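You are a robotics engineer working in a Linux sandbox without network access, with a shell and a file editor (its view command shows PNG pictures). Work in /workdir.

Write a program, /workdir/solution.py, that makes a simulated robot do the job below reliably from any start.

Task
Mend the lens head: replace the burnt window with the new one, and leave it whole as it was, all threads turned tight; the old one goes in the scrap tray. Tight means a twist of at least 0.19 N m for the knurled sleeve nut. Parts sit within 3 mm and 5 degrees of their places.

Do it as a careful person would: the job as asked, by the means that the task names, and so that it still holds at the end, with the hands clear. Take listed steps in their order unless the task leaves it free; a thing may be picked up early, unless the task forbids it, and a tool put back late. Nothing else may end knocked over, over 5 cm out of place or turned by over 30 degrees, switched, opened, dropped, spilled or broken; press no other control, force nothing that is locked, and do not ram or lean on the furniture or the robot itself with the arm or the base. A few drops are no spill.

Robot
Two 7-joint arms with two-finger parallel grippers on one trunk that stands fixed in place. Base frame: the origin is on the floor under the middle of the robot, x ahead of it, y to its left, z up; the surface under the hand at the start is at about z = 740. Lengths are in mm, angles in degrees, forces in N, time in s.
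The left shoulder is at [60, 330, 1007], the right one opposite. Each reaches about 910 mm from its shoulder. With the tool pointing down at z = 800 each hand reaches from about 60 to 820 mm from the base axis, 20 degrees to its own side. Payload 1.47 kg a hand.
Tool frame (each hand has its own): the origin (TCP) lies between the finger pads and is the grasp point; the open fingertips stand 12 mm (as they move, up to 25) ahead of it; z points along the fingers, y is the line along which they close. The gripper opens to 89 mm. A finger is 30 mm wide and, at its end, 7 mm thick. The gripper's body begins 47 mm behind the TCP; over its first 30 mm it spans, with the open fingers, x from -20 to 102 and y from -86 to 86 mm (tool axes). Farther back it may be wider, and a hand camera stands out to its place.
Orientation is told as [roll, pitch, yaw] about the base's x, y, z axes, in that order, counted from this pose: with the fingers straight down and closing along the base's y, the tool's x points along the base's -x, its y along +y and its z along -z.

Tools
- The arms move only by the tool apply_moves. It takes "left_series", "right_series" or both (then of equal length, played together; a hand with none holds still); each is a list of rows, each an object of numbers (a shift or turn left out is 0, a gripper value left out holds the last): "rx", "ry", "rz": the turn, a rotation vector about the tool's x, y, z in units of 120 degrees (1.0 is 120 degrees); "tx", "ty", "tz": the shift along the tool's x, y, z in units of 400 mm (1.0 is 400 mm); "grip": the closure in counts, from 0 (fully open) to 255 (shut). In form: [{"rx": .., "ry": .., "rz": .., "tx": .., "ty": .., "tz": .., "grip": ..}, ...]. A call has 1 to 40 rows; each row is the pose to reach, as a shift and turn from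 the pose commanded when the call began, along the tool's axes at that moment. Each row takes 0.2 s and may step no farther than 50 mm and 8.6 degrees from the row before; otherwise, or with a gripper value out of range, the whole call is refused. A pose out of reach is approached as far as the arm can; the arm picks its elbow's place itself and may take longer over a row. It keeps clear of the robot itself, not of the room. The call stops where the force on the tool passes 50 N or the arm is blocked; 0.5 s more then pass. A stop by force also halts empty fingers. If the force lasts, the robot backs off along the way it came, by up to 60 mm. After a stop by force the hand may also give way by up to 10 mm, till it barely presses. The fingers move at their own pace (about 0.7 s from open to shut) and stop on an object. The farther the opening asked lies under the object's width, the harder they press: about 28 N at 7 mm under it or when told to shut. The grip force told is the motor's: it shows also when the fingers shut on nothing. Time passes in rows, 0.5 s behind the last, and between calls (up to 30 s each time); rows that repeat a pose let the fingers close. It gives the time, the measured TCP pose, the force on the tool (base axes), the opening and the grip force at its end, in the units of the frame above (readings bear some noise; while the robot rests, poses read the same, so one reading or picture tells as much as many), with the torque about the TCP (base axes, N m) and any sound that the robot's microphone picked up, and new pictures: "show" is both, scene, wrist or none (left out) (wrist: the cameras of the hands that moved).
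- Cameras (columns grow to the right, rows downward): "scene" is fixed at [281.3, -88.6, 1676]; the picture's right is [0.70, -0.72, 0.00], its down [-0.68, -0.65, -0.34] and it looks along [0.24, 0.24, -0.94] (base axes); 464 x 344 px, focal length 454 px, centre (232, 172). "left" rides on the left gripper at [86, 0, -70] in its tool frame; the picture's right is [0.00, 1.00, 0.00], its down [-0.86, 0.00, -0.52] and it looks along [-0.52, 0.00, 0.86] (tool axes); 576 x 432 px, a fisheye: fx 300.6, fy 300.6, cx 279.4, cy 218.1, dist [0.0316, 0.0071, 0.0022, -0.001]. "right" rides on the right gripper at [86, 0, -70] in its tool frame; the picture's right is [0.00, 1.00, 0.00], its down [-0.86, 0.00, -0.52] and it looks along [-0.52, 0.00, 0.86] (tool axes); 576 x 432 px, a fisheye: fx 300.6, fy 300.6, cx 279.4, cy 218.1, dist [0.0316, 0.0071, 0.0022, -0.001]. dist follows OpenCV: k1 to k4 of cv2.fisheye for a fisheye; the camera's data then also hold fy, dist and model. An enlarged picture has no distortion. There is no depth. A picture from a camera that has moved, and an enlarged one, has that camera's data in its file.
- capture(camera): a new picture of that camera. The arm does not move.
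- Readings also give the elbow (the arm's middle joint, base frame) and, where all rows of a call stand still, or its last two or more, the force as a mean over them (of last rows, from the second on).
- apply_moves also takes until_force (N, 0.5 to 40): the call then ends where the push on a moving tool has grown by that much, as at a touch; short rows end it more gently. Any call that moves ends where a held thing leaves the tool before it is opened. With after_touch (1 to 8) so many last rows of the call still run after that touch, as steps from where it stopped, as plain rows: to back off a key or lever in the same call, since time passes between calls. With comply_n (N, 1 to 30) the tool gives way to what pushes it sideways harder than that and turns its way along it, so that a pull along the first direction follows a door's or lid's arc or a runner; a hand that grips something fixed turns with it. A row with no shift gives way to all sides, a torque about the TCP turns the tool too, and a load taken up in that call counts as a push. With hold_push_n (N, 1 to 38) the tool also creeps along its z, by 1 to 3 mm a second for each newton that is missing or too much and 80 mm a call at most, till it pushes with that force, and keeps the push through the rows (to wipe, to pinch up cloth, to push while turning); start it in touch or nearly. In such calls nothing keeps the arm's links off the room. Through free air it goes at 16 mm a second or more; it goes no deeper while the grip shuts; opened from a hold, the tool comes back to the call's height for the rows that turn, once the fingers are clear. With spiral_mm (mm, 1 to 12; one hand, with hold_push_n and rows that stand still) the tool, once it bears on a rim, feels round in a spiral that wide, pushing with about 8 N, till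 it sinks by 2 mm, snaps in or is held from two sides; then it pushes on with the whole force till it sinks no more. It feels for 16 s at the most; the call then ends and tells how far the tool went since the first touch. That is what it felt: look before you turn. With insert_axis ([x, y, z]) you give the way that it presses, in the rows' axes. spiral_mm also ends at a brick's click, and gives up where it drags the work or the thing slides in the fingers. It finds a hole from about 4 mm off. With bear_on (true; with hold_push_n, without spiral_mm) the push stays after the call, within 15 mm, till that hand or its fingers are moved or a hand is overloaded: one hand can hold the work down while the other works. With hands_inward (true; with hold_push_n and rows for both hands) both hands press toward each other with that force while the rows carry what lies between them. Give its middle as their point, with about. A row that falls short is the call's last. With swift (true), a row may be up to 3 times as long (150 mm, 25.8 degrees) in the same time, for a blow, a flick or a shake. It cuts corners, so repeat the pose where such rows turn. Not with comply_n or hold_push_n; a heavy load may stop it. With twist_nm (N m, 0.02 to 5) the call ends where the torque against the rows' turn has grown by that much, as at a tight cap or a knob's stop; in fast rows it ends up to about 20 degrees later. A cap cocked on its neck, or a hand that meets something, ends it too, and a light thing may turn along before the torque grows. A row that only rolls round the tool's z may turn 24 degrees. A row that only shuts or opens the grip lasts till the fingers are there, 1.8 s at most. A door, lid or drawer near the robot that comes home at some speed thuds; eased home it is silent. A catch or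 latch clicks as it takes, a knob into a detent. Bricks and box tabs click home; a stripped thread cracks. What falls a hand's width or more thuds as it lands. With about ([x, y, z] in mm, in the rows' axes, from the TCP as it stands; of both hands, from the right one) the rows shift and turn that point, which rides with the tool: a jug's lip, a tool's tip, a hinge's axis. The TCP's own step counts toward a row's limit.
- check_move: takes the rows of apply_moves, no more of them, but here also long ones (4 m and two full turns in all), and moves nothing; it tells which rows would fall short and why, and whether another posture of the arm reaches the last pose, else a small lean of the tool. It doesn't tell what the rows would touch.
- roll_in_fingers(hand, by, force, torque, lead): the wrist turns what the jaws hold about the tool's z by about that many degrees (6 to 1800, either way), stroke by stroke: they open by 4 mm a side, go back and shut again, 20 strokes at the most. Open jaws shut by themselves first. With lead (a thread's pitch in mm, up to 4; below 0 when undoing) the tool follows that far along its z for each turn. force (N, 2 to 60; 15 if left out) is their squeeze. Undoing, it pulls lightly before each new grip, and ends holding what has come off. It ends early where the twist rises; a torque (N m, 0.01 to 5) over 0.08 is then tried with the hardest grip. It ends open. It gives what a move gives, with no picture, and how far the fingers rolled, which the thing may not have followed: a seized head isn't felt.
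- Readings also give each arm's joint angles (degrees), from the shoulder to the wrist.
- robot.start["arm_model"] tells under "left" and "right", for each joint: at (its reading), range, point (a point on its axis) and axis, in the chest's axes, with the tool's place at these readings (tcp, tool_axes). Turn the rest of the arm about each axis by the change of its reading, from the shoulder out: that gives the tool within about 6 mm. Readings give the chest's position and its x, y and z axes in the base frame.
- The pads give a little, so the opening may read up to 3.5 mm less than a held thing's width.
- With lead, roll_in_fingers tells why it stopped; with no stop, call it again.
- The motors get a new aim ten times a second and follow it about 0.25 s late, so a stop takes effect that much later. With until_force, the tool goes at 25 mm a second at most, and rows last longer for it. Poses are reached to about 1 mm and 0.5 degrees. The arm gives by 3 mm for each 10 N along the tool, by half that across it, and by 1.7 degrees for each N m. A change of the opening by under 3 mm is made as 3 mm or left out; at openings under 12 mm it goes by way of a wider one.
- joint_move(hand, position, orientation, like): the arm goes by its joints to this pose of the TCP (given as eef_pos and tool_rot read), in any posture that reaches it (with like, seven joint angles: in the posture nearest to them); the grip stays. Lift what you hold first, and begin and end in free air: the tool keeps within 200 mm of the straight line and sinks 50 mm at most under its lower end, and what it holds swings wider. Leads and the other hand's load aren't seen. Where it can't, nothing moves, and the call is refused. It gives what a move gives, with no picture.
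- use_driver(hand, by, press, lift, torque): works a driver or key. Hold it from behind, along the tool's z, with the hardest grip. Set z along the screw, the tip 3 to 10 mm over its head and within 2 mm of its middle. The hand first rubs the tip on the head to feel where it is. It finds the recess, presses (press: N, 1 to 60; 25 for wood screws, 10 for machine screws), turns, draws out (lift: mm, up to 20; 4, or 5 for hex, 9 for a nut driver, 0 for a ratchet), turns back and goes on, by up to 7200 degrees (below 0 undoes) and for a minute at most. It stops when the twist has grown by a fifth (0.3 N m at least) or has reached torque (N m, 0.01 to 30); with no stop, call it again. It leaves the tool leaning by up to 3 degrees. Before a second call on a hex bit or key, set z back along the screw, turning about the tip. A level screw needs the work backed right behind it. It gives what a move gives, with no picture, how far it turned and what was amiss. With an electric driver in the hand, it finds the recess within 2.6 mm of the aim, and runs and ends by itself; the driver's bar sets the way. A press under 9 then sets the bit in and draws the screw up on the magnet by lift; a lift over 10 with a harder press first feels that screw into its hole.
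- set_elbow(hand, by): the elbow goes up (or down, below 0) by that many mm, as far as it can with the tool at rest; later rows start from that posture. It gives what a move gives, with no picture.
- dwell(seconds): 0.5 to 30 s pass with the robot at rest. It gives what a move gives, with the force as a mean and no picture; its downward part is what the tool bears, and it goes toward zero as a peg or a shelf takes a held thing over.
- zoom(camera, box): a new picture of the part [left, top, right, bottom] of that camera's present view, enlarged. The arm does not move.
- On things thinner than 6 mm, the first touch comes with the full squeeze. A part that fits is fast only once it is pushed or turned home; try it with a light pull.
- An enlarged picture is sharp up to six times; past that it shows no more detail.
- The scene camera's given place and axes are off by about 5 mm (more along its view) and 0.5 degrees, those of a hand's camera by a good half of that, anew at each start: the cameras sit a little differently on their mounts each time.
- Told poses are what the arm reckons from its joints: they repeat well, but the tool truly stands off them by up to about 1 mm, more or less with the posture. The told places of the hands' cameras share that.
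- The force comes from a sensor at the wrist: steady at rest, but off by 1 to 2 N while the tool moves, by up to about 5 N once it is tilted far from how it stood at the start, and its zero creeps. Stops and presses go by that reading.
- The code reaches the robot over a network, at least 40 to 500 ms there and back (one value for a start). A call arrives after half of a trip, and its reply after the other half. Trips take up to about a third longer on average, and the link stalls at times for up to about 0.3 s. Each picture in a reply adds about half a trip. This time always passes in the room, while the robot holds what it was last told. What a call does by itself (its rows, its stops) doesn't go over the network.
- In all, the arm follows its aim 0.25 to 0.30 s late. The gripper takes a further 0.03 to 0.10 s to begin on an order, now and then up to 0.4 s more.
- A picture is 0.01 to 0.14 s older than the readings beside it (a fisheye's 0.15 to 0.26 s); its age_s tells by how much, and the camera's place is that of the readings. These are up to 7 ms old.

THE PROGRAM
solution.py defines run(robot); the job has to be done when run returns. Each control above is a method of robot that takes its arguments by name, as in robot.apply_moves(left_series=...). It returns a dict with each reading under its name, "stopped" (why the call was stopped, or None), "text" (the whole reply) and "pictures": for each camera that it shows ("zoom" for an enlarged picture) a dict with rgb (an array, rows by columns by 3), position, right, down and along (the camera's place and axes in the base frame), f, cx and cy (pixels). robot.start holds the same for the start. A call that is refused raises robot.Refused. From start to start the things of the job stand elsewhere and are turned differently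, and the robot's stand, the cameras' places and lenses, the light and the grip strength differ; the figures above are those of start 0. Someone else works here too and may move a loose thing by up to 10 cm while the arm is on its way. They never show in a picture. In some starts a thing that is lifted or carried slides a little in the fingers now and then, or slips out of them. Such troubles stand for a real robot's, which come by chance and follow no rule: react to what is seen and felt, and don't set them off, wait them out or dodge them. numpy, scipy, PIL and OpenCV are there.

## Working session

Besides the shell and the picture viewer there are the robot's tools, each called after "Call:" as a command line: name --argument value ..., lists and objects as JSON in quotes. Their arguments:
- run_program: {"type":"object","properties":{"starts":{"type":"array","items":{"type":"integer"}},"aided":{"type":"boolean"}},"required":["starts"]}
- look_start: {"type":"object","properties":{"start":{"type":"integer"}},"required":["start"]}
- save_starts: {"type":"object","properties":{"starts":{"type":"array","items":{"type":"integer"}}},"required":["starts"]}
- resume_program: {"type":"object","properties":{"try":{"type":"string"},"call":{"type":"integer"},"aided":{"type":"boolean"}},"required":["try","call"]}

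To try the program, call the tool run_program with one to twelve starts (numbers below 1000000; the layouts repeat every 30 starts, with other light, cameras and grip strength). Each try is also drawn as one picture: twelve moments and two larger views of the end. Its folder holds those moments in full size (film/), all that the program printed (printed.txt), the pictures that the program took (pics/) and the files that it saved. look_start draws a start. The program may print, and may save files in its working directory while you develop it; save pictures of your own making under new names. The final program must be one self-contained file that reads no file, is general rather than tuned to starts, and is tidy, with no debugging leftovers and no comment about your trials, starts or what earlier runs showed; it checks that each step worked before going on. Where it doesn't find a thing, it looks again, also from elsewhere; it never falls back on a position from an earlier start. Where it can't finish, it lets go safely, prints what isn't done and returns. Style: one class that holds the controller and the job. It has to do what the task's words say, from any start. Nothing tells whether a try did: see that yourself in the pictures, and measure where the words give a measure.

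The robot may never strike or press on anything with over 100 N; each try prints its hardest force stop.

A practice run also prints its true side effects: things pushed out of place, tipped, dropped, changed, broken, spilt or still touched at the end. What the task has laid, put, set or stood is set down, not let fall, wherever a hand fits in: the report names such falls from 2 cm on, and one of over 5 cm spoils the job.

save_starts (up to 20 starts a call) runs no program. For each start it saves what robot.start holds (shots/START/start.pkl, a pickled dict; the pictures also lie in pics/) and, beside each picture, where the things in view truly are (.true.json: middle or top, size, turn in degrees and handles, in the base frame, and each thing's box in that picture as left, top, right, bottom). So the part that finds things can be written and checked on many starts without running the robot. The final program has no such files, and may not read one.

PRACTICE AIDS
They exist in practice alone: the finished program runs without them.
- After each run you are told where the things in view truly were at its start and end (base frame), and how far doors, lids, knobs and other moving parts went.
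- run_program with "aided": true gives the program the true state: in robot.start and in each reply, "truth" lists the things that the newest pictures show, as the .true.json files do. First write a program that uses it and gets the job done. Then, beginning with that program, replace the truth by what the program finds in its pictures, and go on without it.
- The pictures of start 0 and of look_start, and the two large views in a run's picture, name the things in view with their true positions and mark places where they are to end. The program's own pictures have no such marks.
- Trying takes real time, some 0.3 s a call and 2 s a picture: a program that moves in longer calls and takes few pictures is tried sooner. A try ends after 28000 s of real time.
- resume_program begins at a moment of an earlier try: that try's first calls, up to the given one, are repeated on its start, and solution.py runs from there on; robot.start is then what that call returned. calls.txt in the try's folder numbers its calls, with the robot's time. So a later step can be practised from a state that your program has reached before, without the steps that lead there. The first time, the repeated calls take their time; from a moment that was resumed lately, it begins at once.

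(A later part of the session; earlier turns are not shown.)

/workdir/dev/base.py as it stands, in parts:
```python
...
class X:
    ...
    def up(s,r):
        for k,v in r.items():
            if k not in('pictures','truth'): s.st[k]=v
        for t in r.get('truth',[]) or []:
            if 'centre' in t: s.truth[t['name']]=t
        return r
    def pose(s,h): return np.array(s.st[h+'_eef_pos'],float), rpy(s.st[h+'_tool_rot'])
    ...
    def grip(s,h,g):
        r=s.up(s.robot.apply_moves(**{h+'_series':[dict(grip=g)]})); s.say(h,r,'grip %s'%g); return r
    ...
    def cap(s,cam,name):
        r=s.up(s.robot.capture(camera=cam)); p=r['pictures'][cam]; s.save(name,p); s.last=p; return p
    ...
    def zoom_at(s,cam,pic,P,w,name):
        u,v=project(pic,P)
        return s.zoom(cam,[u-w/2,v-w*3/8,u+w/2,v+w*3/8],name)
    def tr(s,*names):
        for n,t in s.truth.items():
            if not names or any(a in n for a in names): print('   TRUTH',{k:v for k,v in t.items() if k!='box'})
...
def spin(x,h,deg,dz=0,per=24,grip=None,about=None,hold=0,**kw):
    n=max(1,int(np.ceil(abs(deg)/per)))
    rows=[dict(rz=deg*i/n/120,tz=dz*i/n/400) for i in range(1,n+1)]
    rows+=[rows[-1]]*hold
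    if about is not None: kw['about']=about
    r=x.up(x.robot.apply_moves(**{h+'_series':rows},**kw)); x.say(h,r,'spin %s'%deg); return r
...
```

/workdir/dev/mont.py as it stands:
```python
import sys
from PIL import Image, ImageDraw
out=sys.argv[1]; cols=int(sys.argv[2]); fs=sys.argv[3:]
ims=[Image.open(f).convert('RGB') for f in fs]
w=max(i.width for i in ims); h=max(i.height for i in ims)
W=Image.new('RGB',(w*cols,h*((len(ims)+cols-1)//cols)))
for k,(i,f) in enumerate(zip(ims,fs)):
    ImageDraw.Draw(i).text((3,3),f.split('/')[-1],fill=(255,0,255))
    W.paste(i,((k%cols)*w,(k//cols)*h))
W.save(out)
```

```bash
cd /workdir; R=$(ls -d runs/* | tail -1); cat $R/printed.txt | cut -c1-420 | sed 's/stop stopped in row.*/STOP/; s/ stop None//' | grep -v -E "^go.*(8[6-9].|9..)\.?[0-9]?\] ->" ; python3 dev/mont.py pics/a.png 4 $R/{nut_held,nut_board,stack3,pair_held,pair_board,burnt,burnt_held,bare}_z.png
```

```text
       w window [482.0, -236.0] yaw 150.0 tilt 0 z [752.0, 771.0] | r nozzle [466.0, 30.0] yaw -90.0 tilt 0 z [850.0, 886.0] | eeve nut [467.0, 29.0] yaw -82.0 tilt 1 z [892.0, 944.0] | ens head [467.0, 30.0] yaw -90.0 tilt 0 z [752.0, 831.0] | air ring [466.0, 30.0] yaw -90.0 tilt 0 z [838.0, 856.0] | t window [466.0, 30.0] yaw -90.0 tilt 0 z [825.0, 844.0] J7 -132.4 -139.7
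go [367. -60. 805.] -> right [367.5, -59.2, 804.8] [-0.1, 0.1, 0.0] F [0.0, -0.3, -1.1] T [0.06, 0.0, 0.01] gap 52.4 27.3 t 71.3
go [367. -60. 785.] -> right [367.0, -59.8, 794.8] [0.1, -0.2, -0.1] F [0.0, -0.2, 0.7] T [-0.03, 0.04, 0.02] gap 52.4 27.5 t 73.0 STOP
      ["stopped in row 6 (right hand): the force on the tool changed by as much as was asked; the commanded pose now lies on the row's line, as far along as the tool got"]
       w window [482.0, -236.0] yaw 150.0 tilt 0 z [752.0, 771.0] | r nozzle [466.0, 30.0] yaw -90.0 tilt 0 z [850.0, 886.0] | eeve nut [367.0, -60.0] yaw -74.0 tilt 0 z [752.0, 803.0] | ens head [467.0, 30.0] yaw -90.0 tilt 0 z [752.0, 831.0] | air ring [466.0, 30.0] yaw -90.0 tilt 0 z [838.0, 856.0] | t window [466.0, 30.0] yaw -90.0 tilt 0 z [825.0, 844.0] J7 -139.0 -139.7
grip 50 -> right [367.0, -59.8, 794.7] [0.1, -0.2, -0.1] F [0.0, 0.1, 0.3] T [-0.01, 0.0, 0.01] gap 71.6 0.0 t 74.0
       w window [482.0, -236.0] yaw 150.0 tilt 0 z [752.0, 771.0] | r nozzle [466.0, 30.0] yaw -90.0 tilt 0 z [850.0, 886.0] | eeve nut [367.0, -60.0] yaw -74.0 tilt 0 z [752.0, 803.0] | ens head [467.0, 30.0] yaw -90.0 tilt 0 z [752.0, 831.0] | air ring [466.0, 30.0] yaw -90.0 tilt 0 z [838.0, 856.0] | t window [466.0, 30.0] yaw -90.0 tilt 0 z [825.0, 844.0] J7 -139.0 -139.7
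       w window [482.0, -236.0] yaw 150.0 tilt 0 z [752.0, 771.0] | r nozzle [466.0, 30.0] yaw -90.0 tilt 0 z [850.0, 886.0] | eeve nut [367.0, -60.0] yaw -74.0 tilt 0 z [752.0, 803.0] | ens head [467.0, 30.0] yaw -90.0 tilt 0 z [752.0, 831.0] | air ring [466.0, 30.0] yaw -90.0 tilt 0 z [838.0, 856.0] | t window [466.0, 30.0] yaw -90.0 tilt 0 z [825.0, 844.0] J7 -138.9 -139.7
grip 100 -> right [466.9, 29.9, 914.8] [0.0, 0.0, -0.1] F [-0.4, 0.1, 0.0] T [-0.01, -0.06, 0.0] gap 53.6 0.0 t 80.2
grip 255 -> right [467.4, 29.6, 864.8] [0.0, 0.0, -0.1] F [-0.1, 0.0, 0.2] T [-0.03, 0.0, 0.02] gap 40.8 27.8 t 83.3
       w window [482.0, -236.0] yaw 150.0 tilt 0 z [752.0, 771.0] | r nozzle [466.0, 29.0] yaw -90.0 tilt 0 z [850.0, 886.0] | eeve nut [367.0, -60.0] yaw -74.0 tilt 0 z [752.0, 803.0] | ens head [467.0, 30.0] yaw -90.0 tilt 0 z [752.0, 831.0] | air ring [467.0, 29.0] yaw -90.0 tilt 0 z [838.0, 856.0] | t window [467.0, 29.0] yaw -90.0 tilt 0 z [825.0, 844.0] J7 -138.9 -139.7
spin 0 -> right [467.4, 29.4, 867.3] [0.0, 0.0, -0.1] F [-0.2, -0.1, -1.3] T [0.02, -0.03, 0.01] gap 40.8 27.4 t 84.0
       w window [482.0, -236.0] yaw 150.0 tilt 0 z [752.0, 771.0] | r nozzle [466.0, 29.0] yaw -90.0 tilt 0 z [852.0, 888.0] | eeve nut [367.0, -60.0] yaw -74.0 tilt 0 z [752.0, 803.0] | ens head [467.0, 30.0] yaw -90.0 tilt 0 z [752.0, 831.0] | air ring [466.0, 29.0] yaw -90.0 tilt 0 z [840.0, 858.0] | t window [467.0, 29.0] yaw -90.0 tilt 0 z [825.0, 844.0] J7 -138.9 -139.7
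spin 0 -> right [467.2, 29.7, 870.2] [0.0, 0.0, -0.1] F [-0.3, 0.1, -1.1] T [-0.02, -0.03, 0.0] gap 40.8 27.8 t 84.8
       w window [482.0, -236.0] yaw 150.0 tilt 0 z [752.0, 771.0] | r nozzle [466.0, 29.0] yaw -90.0 tilt 0 z [855.0, 891.0] | eeve nut [367.0, -60.0] yaw -74.0 tilt 0 z [752.0, 803.0] | ens head [467.0, 30.0] yaw -90.0 tilt 0 z [752.0, 831.0] | air ring [466.0, 29.0] yaw -90.0 tilt 0 z [843.0, 861.0] | t window [467.0, 29.0] yaw -90.0 tilt 0 z [825.0, 844.0] J7 -138.8 -139.7
spin 0 -> right [467.4, 29.4, 873.7] [0.0, 0.0, -0.1] F [-0.3, -0.1, -1.1] T [0.03, -0.05, 0.0] gap 40.8 27.6 t 85.5
       w window [482.0, -236.0] yaw 150.0 tilt 0 z [752.0, 771.0] | r nozzle [466.0, 29.0] yaw -90.0 tilt 0 z [859.0, 895.0] | eeve nut [367.0, -60.0] yaw -74.0 tilt 0 z [752.0, 803.0] | ens head [467.0, 30.0] yaw -90.0 tilt 0 z [752.0, 831.0] | air ring [466.0, 29.0] yaw -90.0 tilt 0 z [847.0, 865.0] | t window [467.0, 29.0] yaw -90.0 tilt 0 z [825.0, 844.0] J7 -138.8 -139.7
       w window [482.0, -236.0] yaw 150.0 tilt 0 z [752.0, 771.0] | r nozzle [466.0, 30.0] yaw -89.0 tilt 0 z [885.0, 921.0] | eeve nut [367.0, -60.0] yaw -74.0 tilt 0 z [752.0, 803.0] | ens head [467.0, 30.0] yaw -90.0 tilt 0 z [752.0, 831.0] | air ring [466.0, 30.0] yaw -89.0 tilt 0 z [873.0, 891.0] | t window [467.0, 29.0] yaw -90.0 tilt 0 z [825.0, 844.0] J7 -139.1 -139.7
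go [367.  90. 770.] -> right [367.1, 90.0, 778.9] [-0.1, -0.1, 0.3] F [-0.1, 0.2, 0.4] T [-0.05, 0.01, 0.01] gap 40.8 28.0 t 91.4 STOP
      ["stopped in row 6 (right hand): the force on the tool changed by as much as was asked; the commanded pose now lies on the row's line, as far along as the tool got"]
       w window [482.0, -236.0] yaw 150.0 tilt 0 z [752.0, 771.0] | r nozzle [366.0, 89.0] yaw -90.0 tilt 0 z [764.0, 800.0] | eeve nut [367.0, -60.0] yaw -74.0 tilt 0 z [752.0, 803.0] | ens head [467.0, 30.0] yaw -90.0 tilt 0 z [752.0, 831.0] | air ring [366.0, 89.0] yaw -89.0 tilt 0 z [752.0, 770.0] | t window [467.0, 29.0] yaw -90.0 tilt 0 z [825.0, 844.0] J7 -125.3 -139.7
grip 100 -> right [367.1, 90.1, 778.8] [-0.1, -0.1, 0.3] F [0.1, 0.1, 0.3] T [-0.02, 0.01, 0.01] gap 54.3 0.1 t 92.3
go [367.  90. 830.] -> right [367.2, 89.1, 829.9] [-0.1, 0.2, -0.3] F [0.2, 0.0, 0.3] T [0.01, 0.02, 0.01] gap 54.3 0.1 t 93.5
       w window [482.0, -236.0] yaw 150.0 tilt 0 z [752.0, 771.0] | r nozzle [366.0, 89.0] yaw -90.0 tilt 0 z [764.0, 800.0] | eeve nut [367.0, -60.0] yaw -74.0 tilt 0 z [752.0, 803.0] | ens head [467.0, 30.0] yaw -90.0 tilt 0 z [752.0, 831.0] | air ring [366.0, 89.0] yaw -89.0 tilt 0 z [752.0, 770.0] | t window [467.0, 29.0] yaw -90.0 tilt 0 z [825.0, 844.0] J7 -125.1 -139.7
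       w window [482.0, -236.0] yaw 150.0 tilt 0 z [752.0, 771.0] | r nozzle [366.0, 89.0] yaw -90.0 tilt 0 z [764.0, 800.0] | eeve nut [367.0, -60.0] yaw -74.0 tilt 0 z [752.0, 803.0] | ens head [467.0, 30.0] yaw -90.0 tilt 0 z [752.0, 831.0] | air ring [366.0, 89.0] yaw -89.0 tilt 0 z [752.0, 770.0] | t window [467.0, 29.0] yaw -90.0 tilt 0 z [825.0, 844.0] J7 -138.5 -139.7
go [467.  30. 852.] -> right [467.6, 29.9, 851.8] [0.1, 0.0, 0.1] F [0.2, 0.2, 0.1] T [-0.01, 0.04, 0.01] gap 54.3 0.0 t 100.6
grip 255 -> right [467.5, 29.9, 851.9] [0.1, 0.0, 0.1] F [0.3, 0.2, 0.2] T [-0.03, 0.04, 0.01] gap 40.8 28.1 t 102.2
       w window [482.0, -236.0] yaw 150.0 tilt 0 z [752.0, 771.0] | r nozzle [366.0, 89.0] yaw -90.0 tilt 0 z [764.0, 800.0] | eeve nut [367.0, -60.0] yaw -74.0 tilt 0 z [752.0, 803.0] | ens head [467.0, 30.0] yaw -90.0 tilt 0 z [752.0, 831.0] | air ring [366.0, 89.0] yaw -89.0 tilt 0 z [752.0, 770.0] | t window [467.0, 29.0] yaw -90.0 tilt 0 z [825.0, 844.0] J7 -139.2 -139.7
spin 0 -> right [467.6, 29.9, 855.2] [0.1, -0.1, 0.1] F [0.1, 0.1, -0.1] T [-0.01, 0.01, 0.01] gap 40.8 28.1 t 103.0
       w window [482.0, -236.0] yaw 150.0 tilt 0 z [752.0, 771.0] | r nozzle [366.0, 89.0] yaw -90.0 tilt 0 z [764.0, 800.0] | eeve nut [367.0, -60.0] yaw -74.0 tilt 0 z [752.0, 803.0] | ens head [467.0, 30.0] yaw -90.0 tilt 0 z [752.0, 831.0] | air ring [366.0, 89.0] yaw -89.0 tilt 0 z [752.0, 770.0] | t window [467.0, 29.0] yaw -90.0 tilt 0 z [828.0, 847.0] J7 -139.2 -139.7
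spin 0 -> right [467.4, 30.0, 858.4] [0.1, 0.0, 0.1] F [0.0, -0.3, -0.3] T [0.05, -0.01, 0.01] gap 40.8 27.7 t 103.8
       w window [482.0, -236.0] yaw 150.0 tilt 0 z [752.0, 771.0] | r nozzle [366.0, 89.0] yaw -90.0 tilt 0 z [764.0, 800.0] | eeve nut [367.0, -60.0] yaw -74.0 tilt 0 z [752.0, 803.0] | ens head [467.0, 30.0] yaw -90.0 tilt 0 z [752.0, 831.0] | air ring [366.0, 89.0] yaw -89.0 tilt 0 z [752.0, 770.0] | t window [466.0, 29.0] yaw -90.0 tilt 0 z [831.0, 850.0] J7 -139.2 -139.7
       w window [482.0, -236.0] yaw 150.0 tilt 0 z [752.0, 771.0] | r nozzle [366.0, 89.0] yaw -90.0 tilt 0 z [764.0, 800.0] | eeve nut [367.0, -60.0] yaw -74.0 tilt 0 z [752.0, 803.0] | ens head [467.0, 30.0] yaw -90.0 tilt 0 z [752.0, 831.0] | air ring [366.0, 89.0] yaw -89.0 tilt 0 z [752.0, 770.0] | t window [466.0, 29.0] yaw -90.0 tilt 1 z [852.0, 871.0] J7 -138.6 -139.7
go [ 447. -100.  770.] -> right [447.5, -99.4, 779.0] [0.1, -0.2, 0.2] F [-0.3, -0.1, 0.9] T [-0.01, -0.01, 0.02] gap 40.8 27.6 t 110.0 STOP
      ["stopped in row 6 (right hand): the force on the tool changed by as much as was asked; the commanded pose now lies on the row's line, as far along as the tool got"]
       w window [482.0, -236.0] yaw 150.0 tilt 0 z [752.0, 771.0] | r nozzle [366.0, 89.0] yaw -90.0 tilt 0 z [764.0, 800.0] | eeve nut [367.0, -60.0] yaw -74.0 tilt 0 z [752.0, 803.0] | ens head [467.0, 30.0] yaw -90.0 tilt 0 z [752.0, 831.0] | air ring [366.0, 89.0] yaw -89.0 tilt 0 z [752.0, 770.0] | t window [446.0, -100.0] yaw -90.0 tilt 0 z [752.0, 771.0] J7 -150.5 -139.7
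grip 100 -> right [447.5, -99.4, 779.0] [0.1, -0.2, 0.2] F [0.1, 0.2, 0.2] T [-0.01, 0.0, 0.02] gap 54.0 0.0 t 110.9
go [ 447. -100.  830.] -> right [446.8, -100.3, 829.9] [-0.1, 0.0, 0.2] F [0.1, 0.3, 0.2] T [-0.04, 0.01, 0.0] gap 54.0 0.0 t 112.1
       w window [482.0, -236.0] yaw 150.0 tilt 0 z [752.0, 771.0] | r nozzle [366.0, 89.0] yaw -90.0 tilt 0 z [764.0, 800.0] | eeve nut [367.0, -60.0] yaw -74.0 tilt 0 z [752.0, 803.0] | ens head [467.0, 30.0] yaw -90.0 tilt 0 z [752.0, 831.0] | air ring [366.0, 89.0] yaw -89.0 tilt 0 z [752.0, 770.0] | t window [446.0, -100.0] yaw -90.0 tilt 0 z [752.0, 771.0] J7 -149.9 -139.7
       w window [482.0, -236.0] yaw 150.0 tilt 0 z [752.0, 771.0] | r nozzle [366.0, 89.0] yaw -90.0 tilt 0 z [764.0, 800.0] | eeve nut [367.0, -60.0] yaw -74.0 tilt 0 z [752.0, 803.0] | ens head [467.0, 30.0] yaw -90.0 tilt 0 z [752.0, 831.0] | air ring [366.0, 89.0] yaw -89.0 tilt 0 z [752.0, 770.0] | t window [446.0, -100.0] yaw -90.0 tilt 0 z [752.0, 771.0] J7 -137.7 -139.7
```

View /workdir/pics/a.png

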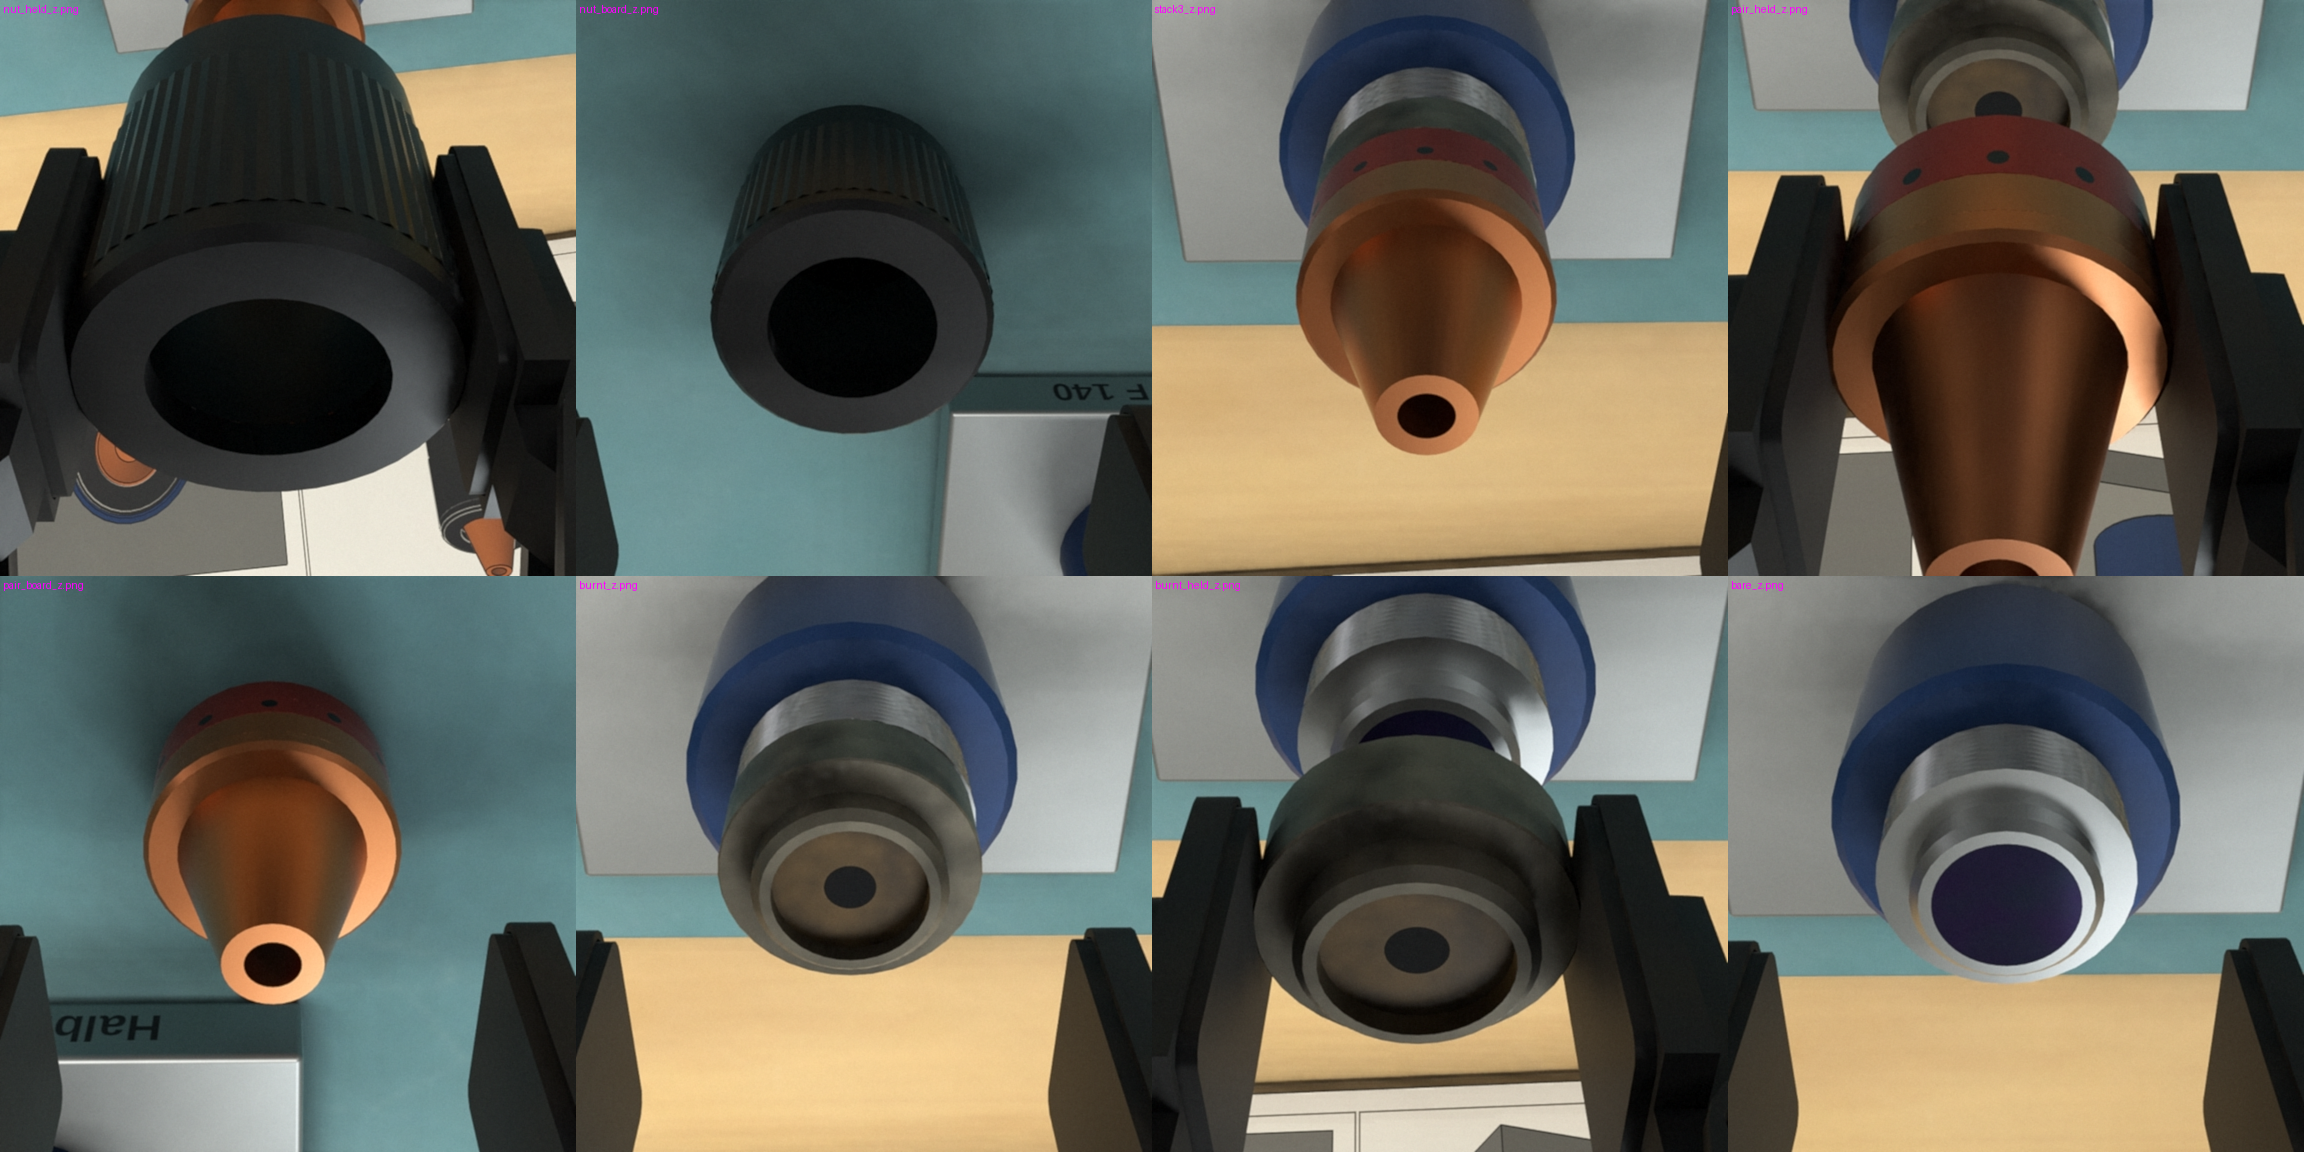

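```bash
cd /workdir; cat > dev/aided.py <<'E'
class A(X):
    def __init__(s,robot):
        s.prev={}; s.quiet=False
        super().__init__(robot); s.k=0
    def say(s,h,r,tag=''):
        st=s.st; ch=[]
        for n,t in s.truth.items():
            if any(a in n for a in('shirt','leaflet')): continue
            v=(tuple(t['centre']),t.get('tilt'))
            if n in s.prev and (np.abs(np.subtract(v[0],s.prev[n][0])).max()>1.5 or abs((v[1] or 0)-(s.prev[n][1] or 0))>1.5):
                ch.append('%s %s t%s'%(n.replace('knurled sleeve ','').replace('copper ',''),[int(a) for a in v[0]],v[1])); s.prev[n]=v
            s.prev.setdefault(n,v)
        ex=[l[:60] for l in r['text'].split('\n') if not l.startswith(('time_s','left_','right_','chest')) and 'joints allow' not in l]
        print('%5.1f'%st['time_s'],tag,h[0],st[h+'_eef_pos'],st[h+'_tool_rot'],'F',st[h+'_ft_force'],'Tz',st[h+'_ft_torque'][2],'g',st[h+'_finger_gap'],st[h+'_finger_force'],'J7',st[h+'_joint angles'][6],ex or '','; '.join(ch))
    def P(s,n): return np.array(s.truth[n]['centre'],float)
    def at(s,h,P,z,yaw=0,**kw):
        rows=s.rows(h,[P[0],P[1],z],[0,0,yaw],kw.pop('step',45),grip=kw.pop('grip',None)); rows+=[rows[-1]]*kw.pop('hold',0)
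        r=s.up(s.robot.apply_moves(**{h+'_series':rows},**kw)); s.say(h,r,'at'); return r
    def snap(s,h,name,P,z,w=170):
        s.k+=1; name='%02d_%s_%s'%(s.k,name,h)
        p=s.cap(h,name); s.zoom_at(h,p,[P[0],P[1],z],w,name+'_z')
    def series(s,h,rows,tag,**kw):
        r=s.up(s.robot.apply_moves(**{h+'_series':rows},**kw)); s.say(h,r,tag); return r
def cnt(gap): return int(np.clip((88.8-gap)/0.348,0,255))
def run(robot):
    x=A(robot); R,L='right','left'
    NUT,NOZ,RING,NEW,OLD,HEAD,TRAY='knurled sleeve nut','copper nozzle','air ring','new window','burnt window','lens head','scrap tray'
    H=x.P(HEAD)
    x.at(L,[350,330],1050,30)
    x.at(R,H-[20,0,0],1010,grip=cnt(72)); x.cap(R,'survey')
    H=x.P(HEAD); x.at(R,H,925,hold=1); x.snap(R,'head',H,860,190)
    H=x.P(HEAD); x.at(R,H,925,hold=1)
    spin(x,R,150); x.snap(R,'head',H,860,190)
    spin(x,R,150); x.snap(R,'head',H,860,190)
    H=x.P(HEAD); x.at(R,H,859,-300,step=25,hold=1)
    for k in range(5):
        rows=[]; base=0
        if k:
            rows=[dict(grip=cnt(64))]+[dict(rz=300*i/13/120) for i in range(1,14)]; base=300
        rows+=[dict(rz=base/120,grip=255)]+[dict(rz=(base-300*i/13)/120,tz=-1.25*i/13/400) for i in range(1,14)]
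        x.series(R,rows,'undo')
    p,_=x.pose(R); x.at(R,p,p[2]+8,step=3,until_force=8); x.at(R,p,935,step=20)
    x.snap(R,'nut_held',p,925,220)
    A_=H+[-105,-60,0]; B_=H+[-105,70,0]
    x.at(R,A_,935); x.at(R,A_,805); x.at(R,A_,780,step=4,until_force=4); x.grip(R,cnt(72)); x.at(R,A_,925,grip=cnt(60))
    H=x.P(HEAD); x.at(R,H,915,hold=1); x.snap(R,'stack',H,855)
    x.at(R,H,865,step=20,hold=1); x.grip(R,255); x.at(R,H,895,step=10); x.snap(R,'pair_held',H,890,200)
    x.at(R,B_,895); x.at(R,B_,788); x.at(R,B_,765,step=4,until_force=4); x.grip(R,cnt(60)); x.at(R,B_,920)
    W=x.P(NEW); x.at(R,W,900,-30)
    H=x.P(HEAD); x.at(L,H,930,0,grip=cnt(60)); x.at(L,H,890,hold=1); x.snap(L,'burnt',H,835)
    x.at(L,H,853,step=20,hold=1); x.grip(L,255); x.at(L,H,885,step=10); x.snap(L,'burnt_held',H,865)
    T=x.P(TRAY); x.at(L,T,885,30); x.snap(L,'tray',T,770,260); T=x.P(TRAY); x.at(L,T,795,0); x.at(L,T,770,step=4,until_force=4); x.grip(L,cnt(52)); x.at(L,T,860)
    x.snap(L,'trayed',T,765); x.at(L,[350,330],1050,30)
    for name,zc,zs,gap in((NEW,765,825,60),(RING,775,838,60)):
        yaw=-30 if name==NEW else 0
        W=x.P(name); x.at(R,W,900,yaw,grip=cnt(gap)); W=x.P(name); x.at(R,W,830,yaw,hold=1); x.snap(R,name[:3],W,zc)
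        W=x.P(name); x.at(R,W,815,yaw,hold=1); x.at(R,W,779.5,yaw,step=20,hold=1); x.grip(R,255); x.at(R,W,zs+27.5+20,yaw)
        H=x.P(HEAD); x.at(R,H,zs+27.5+20,0,hold=1); x.snap(R,name[:3]+'_held',H,zs+35,200)
        if x.st['right_finger_gap']<30: print('LOST'); x.tr(); x.cap('scene','lost'); return
        off=x.P(name)-x.pose(R)[0]; print('off',off)
        x.at(R,H-off,zs+27.5+10,0,hold=1); x.at(R,H-off,zs+20,step=2,until_force=4)
        x.grip(R,cnt(gap)); x.at(R,H,zs+27.5+45); x.snap(R,name[:3]+'_on',H,zs+12); x.at(R,H,925)
    N=x.P(NUT); x.at(R,N,925,grip=cnt(72)); N=x.P(NUT); x.at(R,N,860,hold=1); x.snap(R,'nut',N,790,200)
    N=x.P(NUT); x.at(R,N,840,hold=1); x.at(R,N,796,step=20,hold=1); x.grip(R,255); x.at(R,N,940)
    H=x.P(HEAD); x.at(R,H,940,hold=1); x.snap(R,'nut_held',H,930,220)
    if x.st['right_finger_gap']<30: print('LOST'); x.tr(); x.cap('scene','lost'); return
    off=x.P(NUT)-x.pose(R)[0]; print('off',off)
    x.at(R,H-off,912,hold=1); x.at(R,H-off,855,step=4,until_force=4); x.tr('nut')
    for k in range(7):
        if k:
            x.series(R,[dict(grip=cnt(64))]+[dict(rz=-300*i/13/120) for i in range(1,14)]+[dict(rz=-300/120,grip=255)],'back')
        r=x.series(R,[dict(rz=300*i/13/120,tz=(0.8*(k==0)+1.25*i/13)/400) for i in range(1,14)],'screw',twist_nm=0.15); x.tr('nut')
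        if r['stopped']: break
    for i in range(8):
        if x.st['right_ft_torque'][2]>0.33: break
        spin(x,R,4)
    x.tr('nut'); x.grip(R,cnt(72)); p,_=x.pose(R); spin(x,R,0,dz=-30,per=1); spin(x,R,0,dz=-40); x.snap(R,'done',H,860,190); x.tr('nut','nozzle','ring','window')
E
cat dev/base.py dev/aided.py > solution.py
```

```text
(no output)
```

Call:
run_program --starts '[2,3,6]' --aided true

```text
start 2: the program ran to its end; ended at 197 s after 131 calls; force stops 0; side effects: none; picture: runs/009_start2/film.png
truly, at the start (base frame, mm): new window middle [523.0, -318.0, 761.0], turned 60.0 degrees; copper nozzle middle [467.0, -70.0, 868.0], turned -90.0 degrees; knurled sleeve nut middle [467.0, -70.0, 840.0], turned -90.0 degrees; scrap tray top [477.0, 175.0, 756.0], turned -90.0 degrees; lens head middle [467.0, -70.0, 791.0], turned -90.0 degrees; scrap tray middle [477.0, 175.0, 766.0], turned -90.0 degrees; teal kit board middle [432.0, -70.0, 746.0], turned -90.0 degrees; lens head leaflet middle [715.0, -119.0, 873.0], turned -80.0 degrees
truly, at the end (base frame, mm): new window middle [468.0, -70.0, 834.0], turned 91.0 degrees; air ring middle [468.0, -70.0, 847.0], turned -91.0 degrees; copper nozzle middle [468.0, -70.0, 868.0], turned -91.0 degrees; knurled sleeve nut middle [467.0, -70.0, 840.0], turned -30.0 degrees; burnt window middle [477.0, 176.0, 765.0], turned -90.0 degrees; scrap tray top [477.0, 175.0, 756.0], turned -90.0 degrees; lens head middle [467.0, -70.0, 791.0], turned -90.0 degrees; teal kit board middle [432.0, -70.0, 746.0], turned -90.0 degrees; lens head leaflet middle [715.0, -119.0, 873.0], turned -80.0 degrees; scrap tray middle [477.0, 175.0, 766.0], turned -90.0 degrees
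7.0, -70.0, 841.0], 'size': [54.0, 54.0, 51.0], 'yaw': -148.0, 'tilt': 0, 'foot_top_z': [816.0, 867.0]}
183.9 back r [467.9, -69.4, 860.0] [0.1, 0.3, 0.2] F [0.3, 0.0, -0.2] Tz 0.0 g 54.0 28.2 J7 -105.3  
186.8 screw r [468.0, -70.7, 858.9] [0.2, -0.2, 128.8] F [1.7, -1.8, -0.1] Tz -0.15 g 52.8 25.9 J7 104.0 ['stopped in row 12 (right hand): the torque grew by the amoun'] 
   TRUTH {'name': 'knurled sleeve nut', 'centre': [467.0, -70.0, 841.0], 'size': [54.0, 54.0, 51.0], 'yaw': -10.0, 'tilt': 0, 'foot_top_z': [815.0, 866.0]}
187.6 spin 4 r [467.0, -69.5, 858.8] [0.0, -0.2, 125.3] F [0.6, -2.0, 0.3] Tz -0.03 g 52.5 23.1 J7 107.3  
188.5 spin 4 r [466.9, -69.4, 858.8] [0.0, -0.1, 122.0] F [1.8, -3.4, -0.1] Tz 0.19 g 52.5 22.8 J7 110.4  
189.4 spin 4 r [466.9, -69.3, 858.8] [0.2, -0.2, 117.8] F [1.1, -3.2, 0.3] Tz 0.24 g 51.9 23.2 J7 114.1  
190.3 spin 4 r [466.8, -69.1, 858.8] [0.1, 0.0, 113.9] F [2.1, -3.2, -0.1] Tz 0.28 g 51.9 23.2 J7 117.1  
191.1 spin 4 r [466.9, -69.1, 858.7] [0.0, -0.2, 110.2] F [0.3, -1.4, 0.2] Tz 0.33 g 51.9 23.6 J7 120.2  
192.0 spin 4 r [466.9, -69.1, 858.7] [0.0, -0.2, 106.2] F [0.8, -0.8, -0.1] Tz 0.32 g 51.9 23.9 J7 123.8  
193.6 spin 4 r [466.6, -68.3, 858.7] [0.0, -0.3, 102.5] F [1.9, 1.9, -0.4] Tz 0.59 g 52.8 24.6 J7 127.3  
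   TRUTH {'name': 'knurled sleeve nut', 'centre': [467.0, -70.0, 840.0], 'size': [54.0, 54.0, 51.0], 'yaw': -30.0, 'tilt': 0, 'foot_top_z': [815.0, 866.0]}
194.9 grip 48 r [466.4, -69.4, 858.5] [0.0, -0.3, 101.5] F [0.4, -0.2, -0.1] Tz -0.01 g 72.3 0.1 J7 128.0  
195.9 spin 0 r [466.9, -69.7, 888.5] [0.1, -0.3, 101.5] F [0.2, 0.0, -0.3] Tz 0.0 g 72.3 0.1 J7 125.1  
196.7 spin 0 r [466.9, -70.8, 927.6] [0.1, -0.3, 101.4] F [0.3, -0.6, -0.6] Tz 0.0 g 72.3 0.0 J7 120.3  
   TRUTH {'name': 'new window', 'centre': [468.0, -70.0, 834.0], 'size': [41.0, 41.0, 19.0], 'yaw': 91.0, 'tilt': 0, 'foot_top_z': [825.0, 844.0]}
   TRUTH {'name': 'copper nozzle', 'centre': [468.0, -70.0, 868.0], 'size': [41.0, 41.0, 36.0], 'yaw': -91.0, 'tilt': 0, 'foot_top_z': [850.0, 886.0]}
   TRUTH {'name': 'knurled sleeve nut', 'centre': [467.0, -70.0, 840.0], 'size': [54.0, 54.0, 51.0], 'yaw': -30.0, 'tilt': 0, 'foot_top_z': [815.0, 866.0]}
   TRUTH {'name': 'air ring', 'centre': [468.0, -70.0, 847.0], 'size': [41.0, 41.0, 18.0], 'yaw': -91.0, 'tilt': 0, 'foot_top_z': [838.0, 856.0]}
   TRUTH {'name': 'burnt window', 'centre': [477.0, 176.0, 765.0], 'size': [41.0, 41.0, 19.0], 'yaw': -90.0, 'tilt': 0, 'foot_top_z': [756.0, 775.0]}

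start 3: the program ran to its end; ended at 187 s after 129 calls; force stops 0; side effects: none; picture: runs/009_start3/film.png
truly, at the start (base frame, mm): new window middle [382.0, -245.0, 761.0], turned 125.0 degrees; copper nozzle middle [417.0, 30.0, 868.0], turned -90.0 degrees; knurled sleeve nut middle [417.0, 30.0, 840.0], turned -90.0 degrees; scrap tray top [427.0, 275.0, 756.0], turned -90.0 degrees; lens head middle [417.0, 30.0, 791.0], turned -90.0 degrees; teal kit board middle [382.0, 30.0, 746.0], turned -90.0 degrees; scrap tray middle [427.0, 275.0, 766.0], turned -90.0 degrees; lens head leaflet middle [713.0, 37.0, 873.0], turned -73.0 degrees; blue t-shirt middle [593.0, -471.0, 786.0], its own corners (two of the hem, then the upper outer ends) [[636.0, -373.0, 742.0], [618.0, -405.0, 741.0], [554.0, -374.0, 771.0], [568.0, -375.0, 744.0]], the middle of its top edge [572.0, -529.0, 819.0], 12% lying open
truly, at the end (base frame, mm): air ring middle [418.0, 30.0, 847.0], turned -89.0 degrees; copper nozzle middle [418.0, 30.0, 868.0], turned -89.0 degrees; knurled sleeve nut middle [417.0, 30.0, 840.0], turned -25.0 degrees; burnt window middle [427.0, 275.0, 765.0], turned -90.0 degrees; scrap tray top [427.0, 275.0, 756.0], turned -90.0 degrees; lens head middle [417.0, 30.0, 791.0], turned -90.0 degrees; teal kit board middle [382.0, 30.0, 746.0], turned -90.0 degrees; scrap tray middle [427.0, 275.0, 766.0], turned -90.0 degrees; lens head leaflet middle [713.0, 37.0, 873.0], turned -73.0 degrees
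.1, 0.2] F [-0.4, 0.5, 0.0] Tz -0.04 g 54.0 27.0 J7 -151.0  
172.4 screw r [417.9, 30.2, 858.9] [0.0, -0.1, 60.0] F [-1.6, 0.8, 0.1] Tz -0.01 g 54.0 27.7 J7 123.4  nut [417, 30, 841] t0
   TRUTH {'name': 'knurled sleeve nut', 'centre': [417.0, 30.0, 841.0], 'size': [54.0, 54.0, 51.0], 'yaw': -149.0, 'tilt': 0, 'foot_top_z': [816.0, 867.0]}
177.4 back r [418.7, 29.8, 858.7] [-0.1, -0.1, 0.1] F [-0.1, 0.6, 0.0] Tz 0.01 g 54.0 27.8 J7 -151.2  
180.3 screw r [416.4, 31.0, 858.1] [0.1, -0.2, 129.3] F [-1.6, 0.7, 0.4] Tz -0.17 g 53.3 25.8 J7 57.0 ['stopped in row 12 (right hand): the torque grew by the amoun'] 
   TRUTH {'name': 'knurled sleeve nut', 'centre': [417.0, 30.0, 841.0], 'size': [54.0, 54.0, 51.0], 'yaw': -10.0, 'tilt': 0, 'foot_top_z': [815.0, 866.0]}
181.1 spin 4 r [416.4, 31.2, 858.1] [0.1, -0.3, 125.8] F [-0.6, 0.6, -0.1] Tz 0.1 g 52.9 25.2 J7 60.4  
181.9 spin 4 r [416.6, 31.2, 858.2] [0.2, -0.3, 121.8] F [0.4, 1.3, 0.3] Tz 0.19 g 51.8 23.5 J7 64.3  
182.7 spin 4 r [416.7, 31.2, 858.2] [0.2, -0.3, 117.9] F [-0.6, 0.6, 2.3] Tz 0.24 g 51.8 24.1 J7 68.0  
183.5 spin 4 r [416.9, 31.3, 858.2] [0.2, -0.3, 114.2] F [-0.3, 0.3, 2.5] Tz 0.29 g 51.8 23.3 J7 71.6  
184.3 spin 4 r [416.9, 31.3, 858.2] [0.2, -0.3, 110.2] F [2.3, 1.8, 1.1] Tz 0.34 g 51.8 23.5 J7 75.4  
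   TRUTH {'name': 'knurled sleeve nut', 'centre': [417.0, 30.0, 840.0], 'size': [54.0, 54.0, 51.0], 'yaw': -25.0, 'tilt': 0, 'foot_top_z': [815.0, 866.0]}
185.3 grip 48 r [416.7, 30.5, 857.5] [0.3, -0.3, 109.5] F [-0.1, 0.2, 0.0] Tz -0.01 g 71.6 0.0 J7 76.0  
186.2 spin 0 r [416.7, 30.0, 887.8] [0.2, -0.3, 109.5] F [-1.0, 0.4, 0.2] Tz 0.0 g 71.6 0.2 J7 76.7  
187.0 spin 0 r [416.5, 30.5, 927.9] [0.2, -0.3, 109.5] F [-0.2, 0.3, -0.1] Tz -0.01 g 71.6 0.1 J7 78.5  
   TRUTH {'name': 'new window', 'centre': [417.0, 30.0, 834.0], 'size': [41.0, 41.0, 19.0], 'yaw': 152.0, 'tilt': 0, 'foot_top_z': [825.0, 844.0]}
   TRUTH {'name': 'copper nozzle', 'centre': [418.0, 30.0, 868.0], 'size': [41.0, 41.0, 36.0], 'yaw': -89.0, 'tilt': 0, 'foot_top_z': [850.0, 886.0]}
   TRUTH {'name': 'knurled sleeve nut', 'centre': [417.0, 30.0, 840.0], 'size': [54.0, 54.0, 51.0], 'yaw': -25.0, 'tilt': 0, 'foot_top_z': [815.0, 866.0]}
   TRUTH {'name': 'air ring', 'centre': [418.0, 30.0, 847.0], 'size': [41.0, 41.0, 18.0], 'yaw': -89.0, 'tilt': 0, 'foot_top_z': [838.0, 856.0]}
   TRUTH {'name': 'burnt window', 'centre': [427.0, 275.0, 765.0], 'size': [41.0, 41.0, 19.0], 'yaw': -90.0, 'tilt': 0, 'foot_top_z': [756.0, 775.0]}

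start 6: the program ran to its end; ended at 236 s after 129 calls; force stops 0; side effects: none; picture: runs/009_start6/film.png
truly, at the start (base frame, mm): new window middle [641.0, -246.0, 761.0], turned 45.0 degrees; copper nozzle middle [567.0, -20.0, 868.0], turned -90.0 degrees; knurled sleeve nut middle [567.0, -20.0, 840.0], turned -90.0 degrees; scrap tray top [577.0, 225.0, 756.0], turned -90.0 degrees; scrap tray middle [577.0, 225.0, 766.0], turned -90.0 degrees; lens head middle [567.0, -20.0, 791.0], turned -90.0 degrees; teal kit board middle [532.0, -20.0, 746.0], turned -90.0 degrees
truly, at the end (base frame, mm): new window middle [567.0, -20.0, 834.0], turned 75.0 degrees; air ring middle [568.0, -20.0, 847.0], turned -90.0 degrees; copper nozzle middle [568.0, -20.0, 868.0], turned -90.0 degrees; knurled sleeve nut middle [567.0, -20.0, 840.0], turned -27.0 degrees; burnt window middle [578.0, 225.0, 765.0], turned -90.0 degrees; scrap tray top [577.0, 225.0, 756.0], turned -90.0 degrees; lens head middle [567.0, -20.0, 791.0], turned -90.0 degrees; teal kit board middle [532.0, -20.0, 746.0], turned -90.0 degrees; lens head leaflet middle [835.0, 34.0, 873.0], turned -81.0 degrees; scrap tray middle [577.0, 225.0, 766.0], turned -90.0 degrees
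z -0.02 g 54.0 27.8 J7 -113.2  
216.1 screw r [567.6, -19.6, 860.6] [-0.1, -0.2, 59.8] F [-1.7, 1.4, 0.7] Tz 0.04 g 54.0 27.5 J7 173.2  nut [567, -20, 841] t0
   TRUTH {'name': 'knurled sleeve nut', 'centre': [567.0, -20.0, 841.0], 'size': [54.0, 54.0, 51.0], 'yaw': -151.0, 'tilt': 0, 'foot_top_z': [816.0, 867.0]}
221.6 back r [567.9, -20.2, 860.0] [0.2, 0.2, 0.0] F [0.2, 0.1, -0.1] Tz 0.03 g 54.0 28.0 J7 -113.1  
224.8 screw r [567.2, -20.0, 859.1] [0.3, -0.2, 128.2] F [0.0, 0.5, 0.2] Tz -0.18 g 53.5 27.7 J7 110.0 ['stopped in row 12 (right hand): the torque grew by the amoun'] 
   TRUTH {'name': 'knurled sleeve nut', 'centre': [567.0, -20.0, 841.0], 'size': [54.0, 54.0, 51.0], 'yaw': -14.0, 'tilt': 0, 'foot_top_z': [815.0, 866.0]}
225.9 spin 4 r [567.4, -20.2, 859.1] [0.2, -0.2, 124.8] F [0.7, -1.2, -0.1] Tz 0.24 g 53.3 26.3 J7 113.2  
227.1 spin 4 r [567.7, -20.6, 859.3] [0.1, -0.2, 120.9] F [1.3, -2.1, -0.1] Tz 0.19 g 53.3 26.4 J7 116.9  
228.2 spin 4 r [566.9, -19.2, 859.3] [0.0, 0.0, 116.7] F [1.0, 0.0, -0.2] Tz -0.01 g 52.3 24.0 J7 121.1  
229.4 spin 4 r [566.9, -19.2, 859.3] [0.0, -0.1, 113.0] F [1.0, -0.5, 0.2] Tz 0.31 g 52.1 24.3 J7 124.5  
230.6 spin 4 r [567.0, -19.1, 859.3] [0.0, -0.1, 108.9] F [0.8, -0.5, 0.2] Tz 0.35 g 52.1 23.2 J7 128.3  
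   TRUTH {'name': 'knurled sleeve nut', 'centre': [567.0, -20.0, 840.0], 'size': [54.0, 54.0, 51.0], 'yaw': -27.0, 'tilt': 0, 'foot_top_z': [815.0, 866.0]}
231.9 grip 48 r [567.0, -19.2, 859.2] [0.0, -0.1, 108.4] F [0.3, -0.4, -0.2] Tz 0.0 g 71.5 0.0 J7 128.8  
233.1 spin 0 r [567.0, -20.1, 889.2] [0.0, -0.1, 108.4] F [0.2, -0.7, 0.0] Tz -0.01 g 71.5 0.1 J7 127.7  
234.3 spin 0 r [567.2, -19.6, 930.1] [-0.1, -0.1, 108.4] F [0.0, -0.3, -0.2] Tz 0.01 g 71.5 0.0 J7 126.3  
   TRUTH {'name': 'new window', 'centre': [567.0, -20.0, 834.0], 'size': [41.0, 41.0, 19.0], 'yaw': 75.0, 'tilt': 0, 'foot_top_z': [825.0, 844.0]}
   TRUTH {'name': 'copper nozzle', 'centre': [568.0, -20.0, 868.0], 'size': [41.0, 41.0, 36.0], 'yaw': -90.0, 'tilt': 0, 'foot_top_z': [850.0, 886.0]}
   TRUTH {'name': 'knurled sleeve nut', 'centre': [567.0, -20.0, 840.0], 'size': [54.0, 54.0, 51.0], 'yaw': -27.0, 'tilt': 0, 'foot_top_z': [815.0, 866.0]}
   TRUTH {'name': 'air ring', 'centre': [568.0, -20.0, 847.0], 'size': [41.0, 41.0, 18.0], 'yaw': -90.0, 'tilt': 0, 'foot_top_z': [838.0, 856.0]}
   TRUTH {'name': 'burnt window', 'centre': [578.0, 225.0, 765.0], 'size': [41.0, 41.0, 19.0], 'yaw': -90.0, 'tilt': 0, 'foot_top_z': [756.0, 775.0]}
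```

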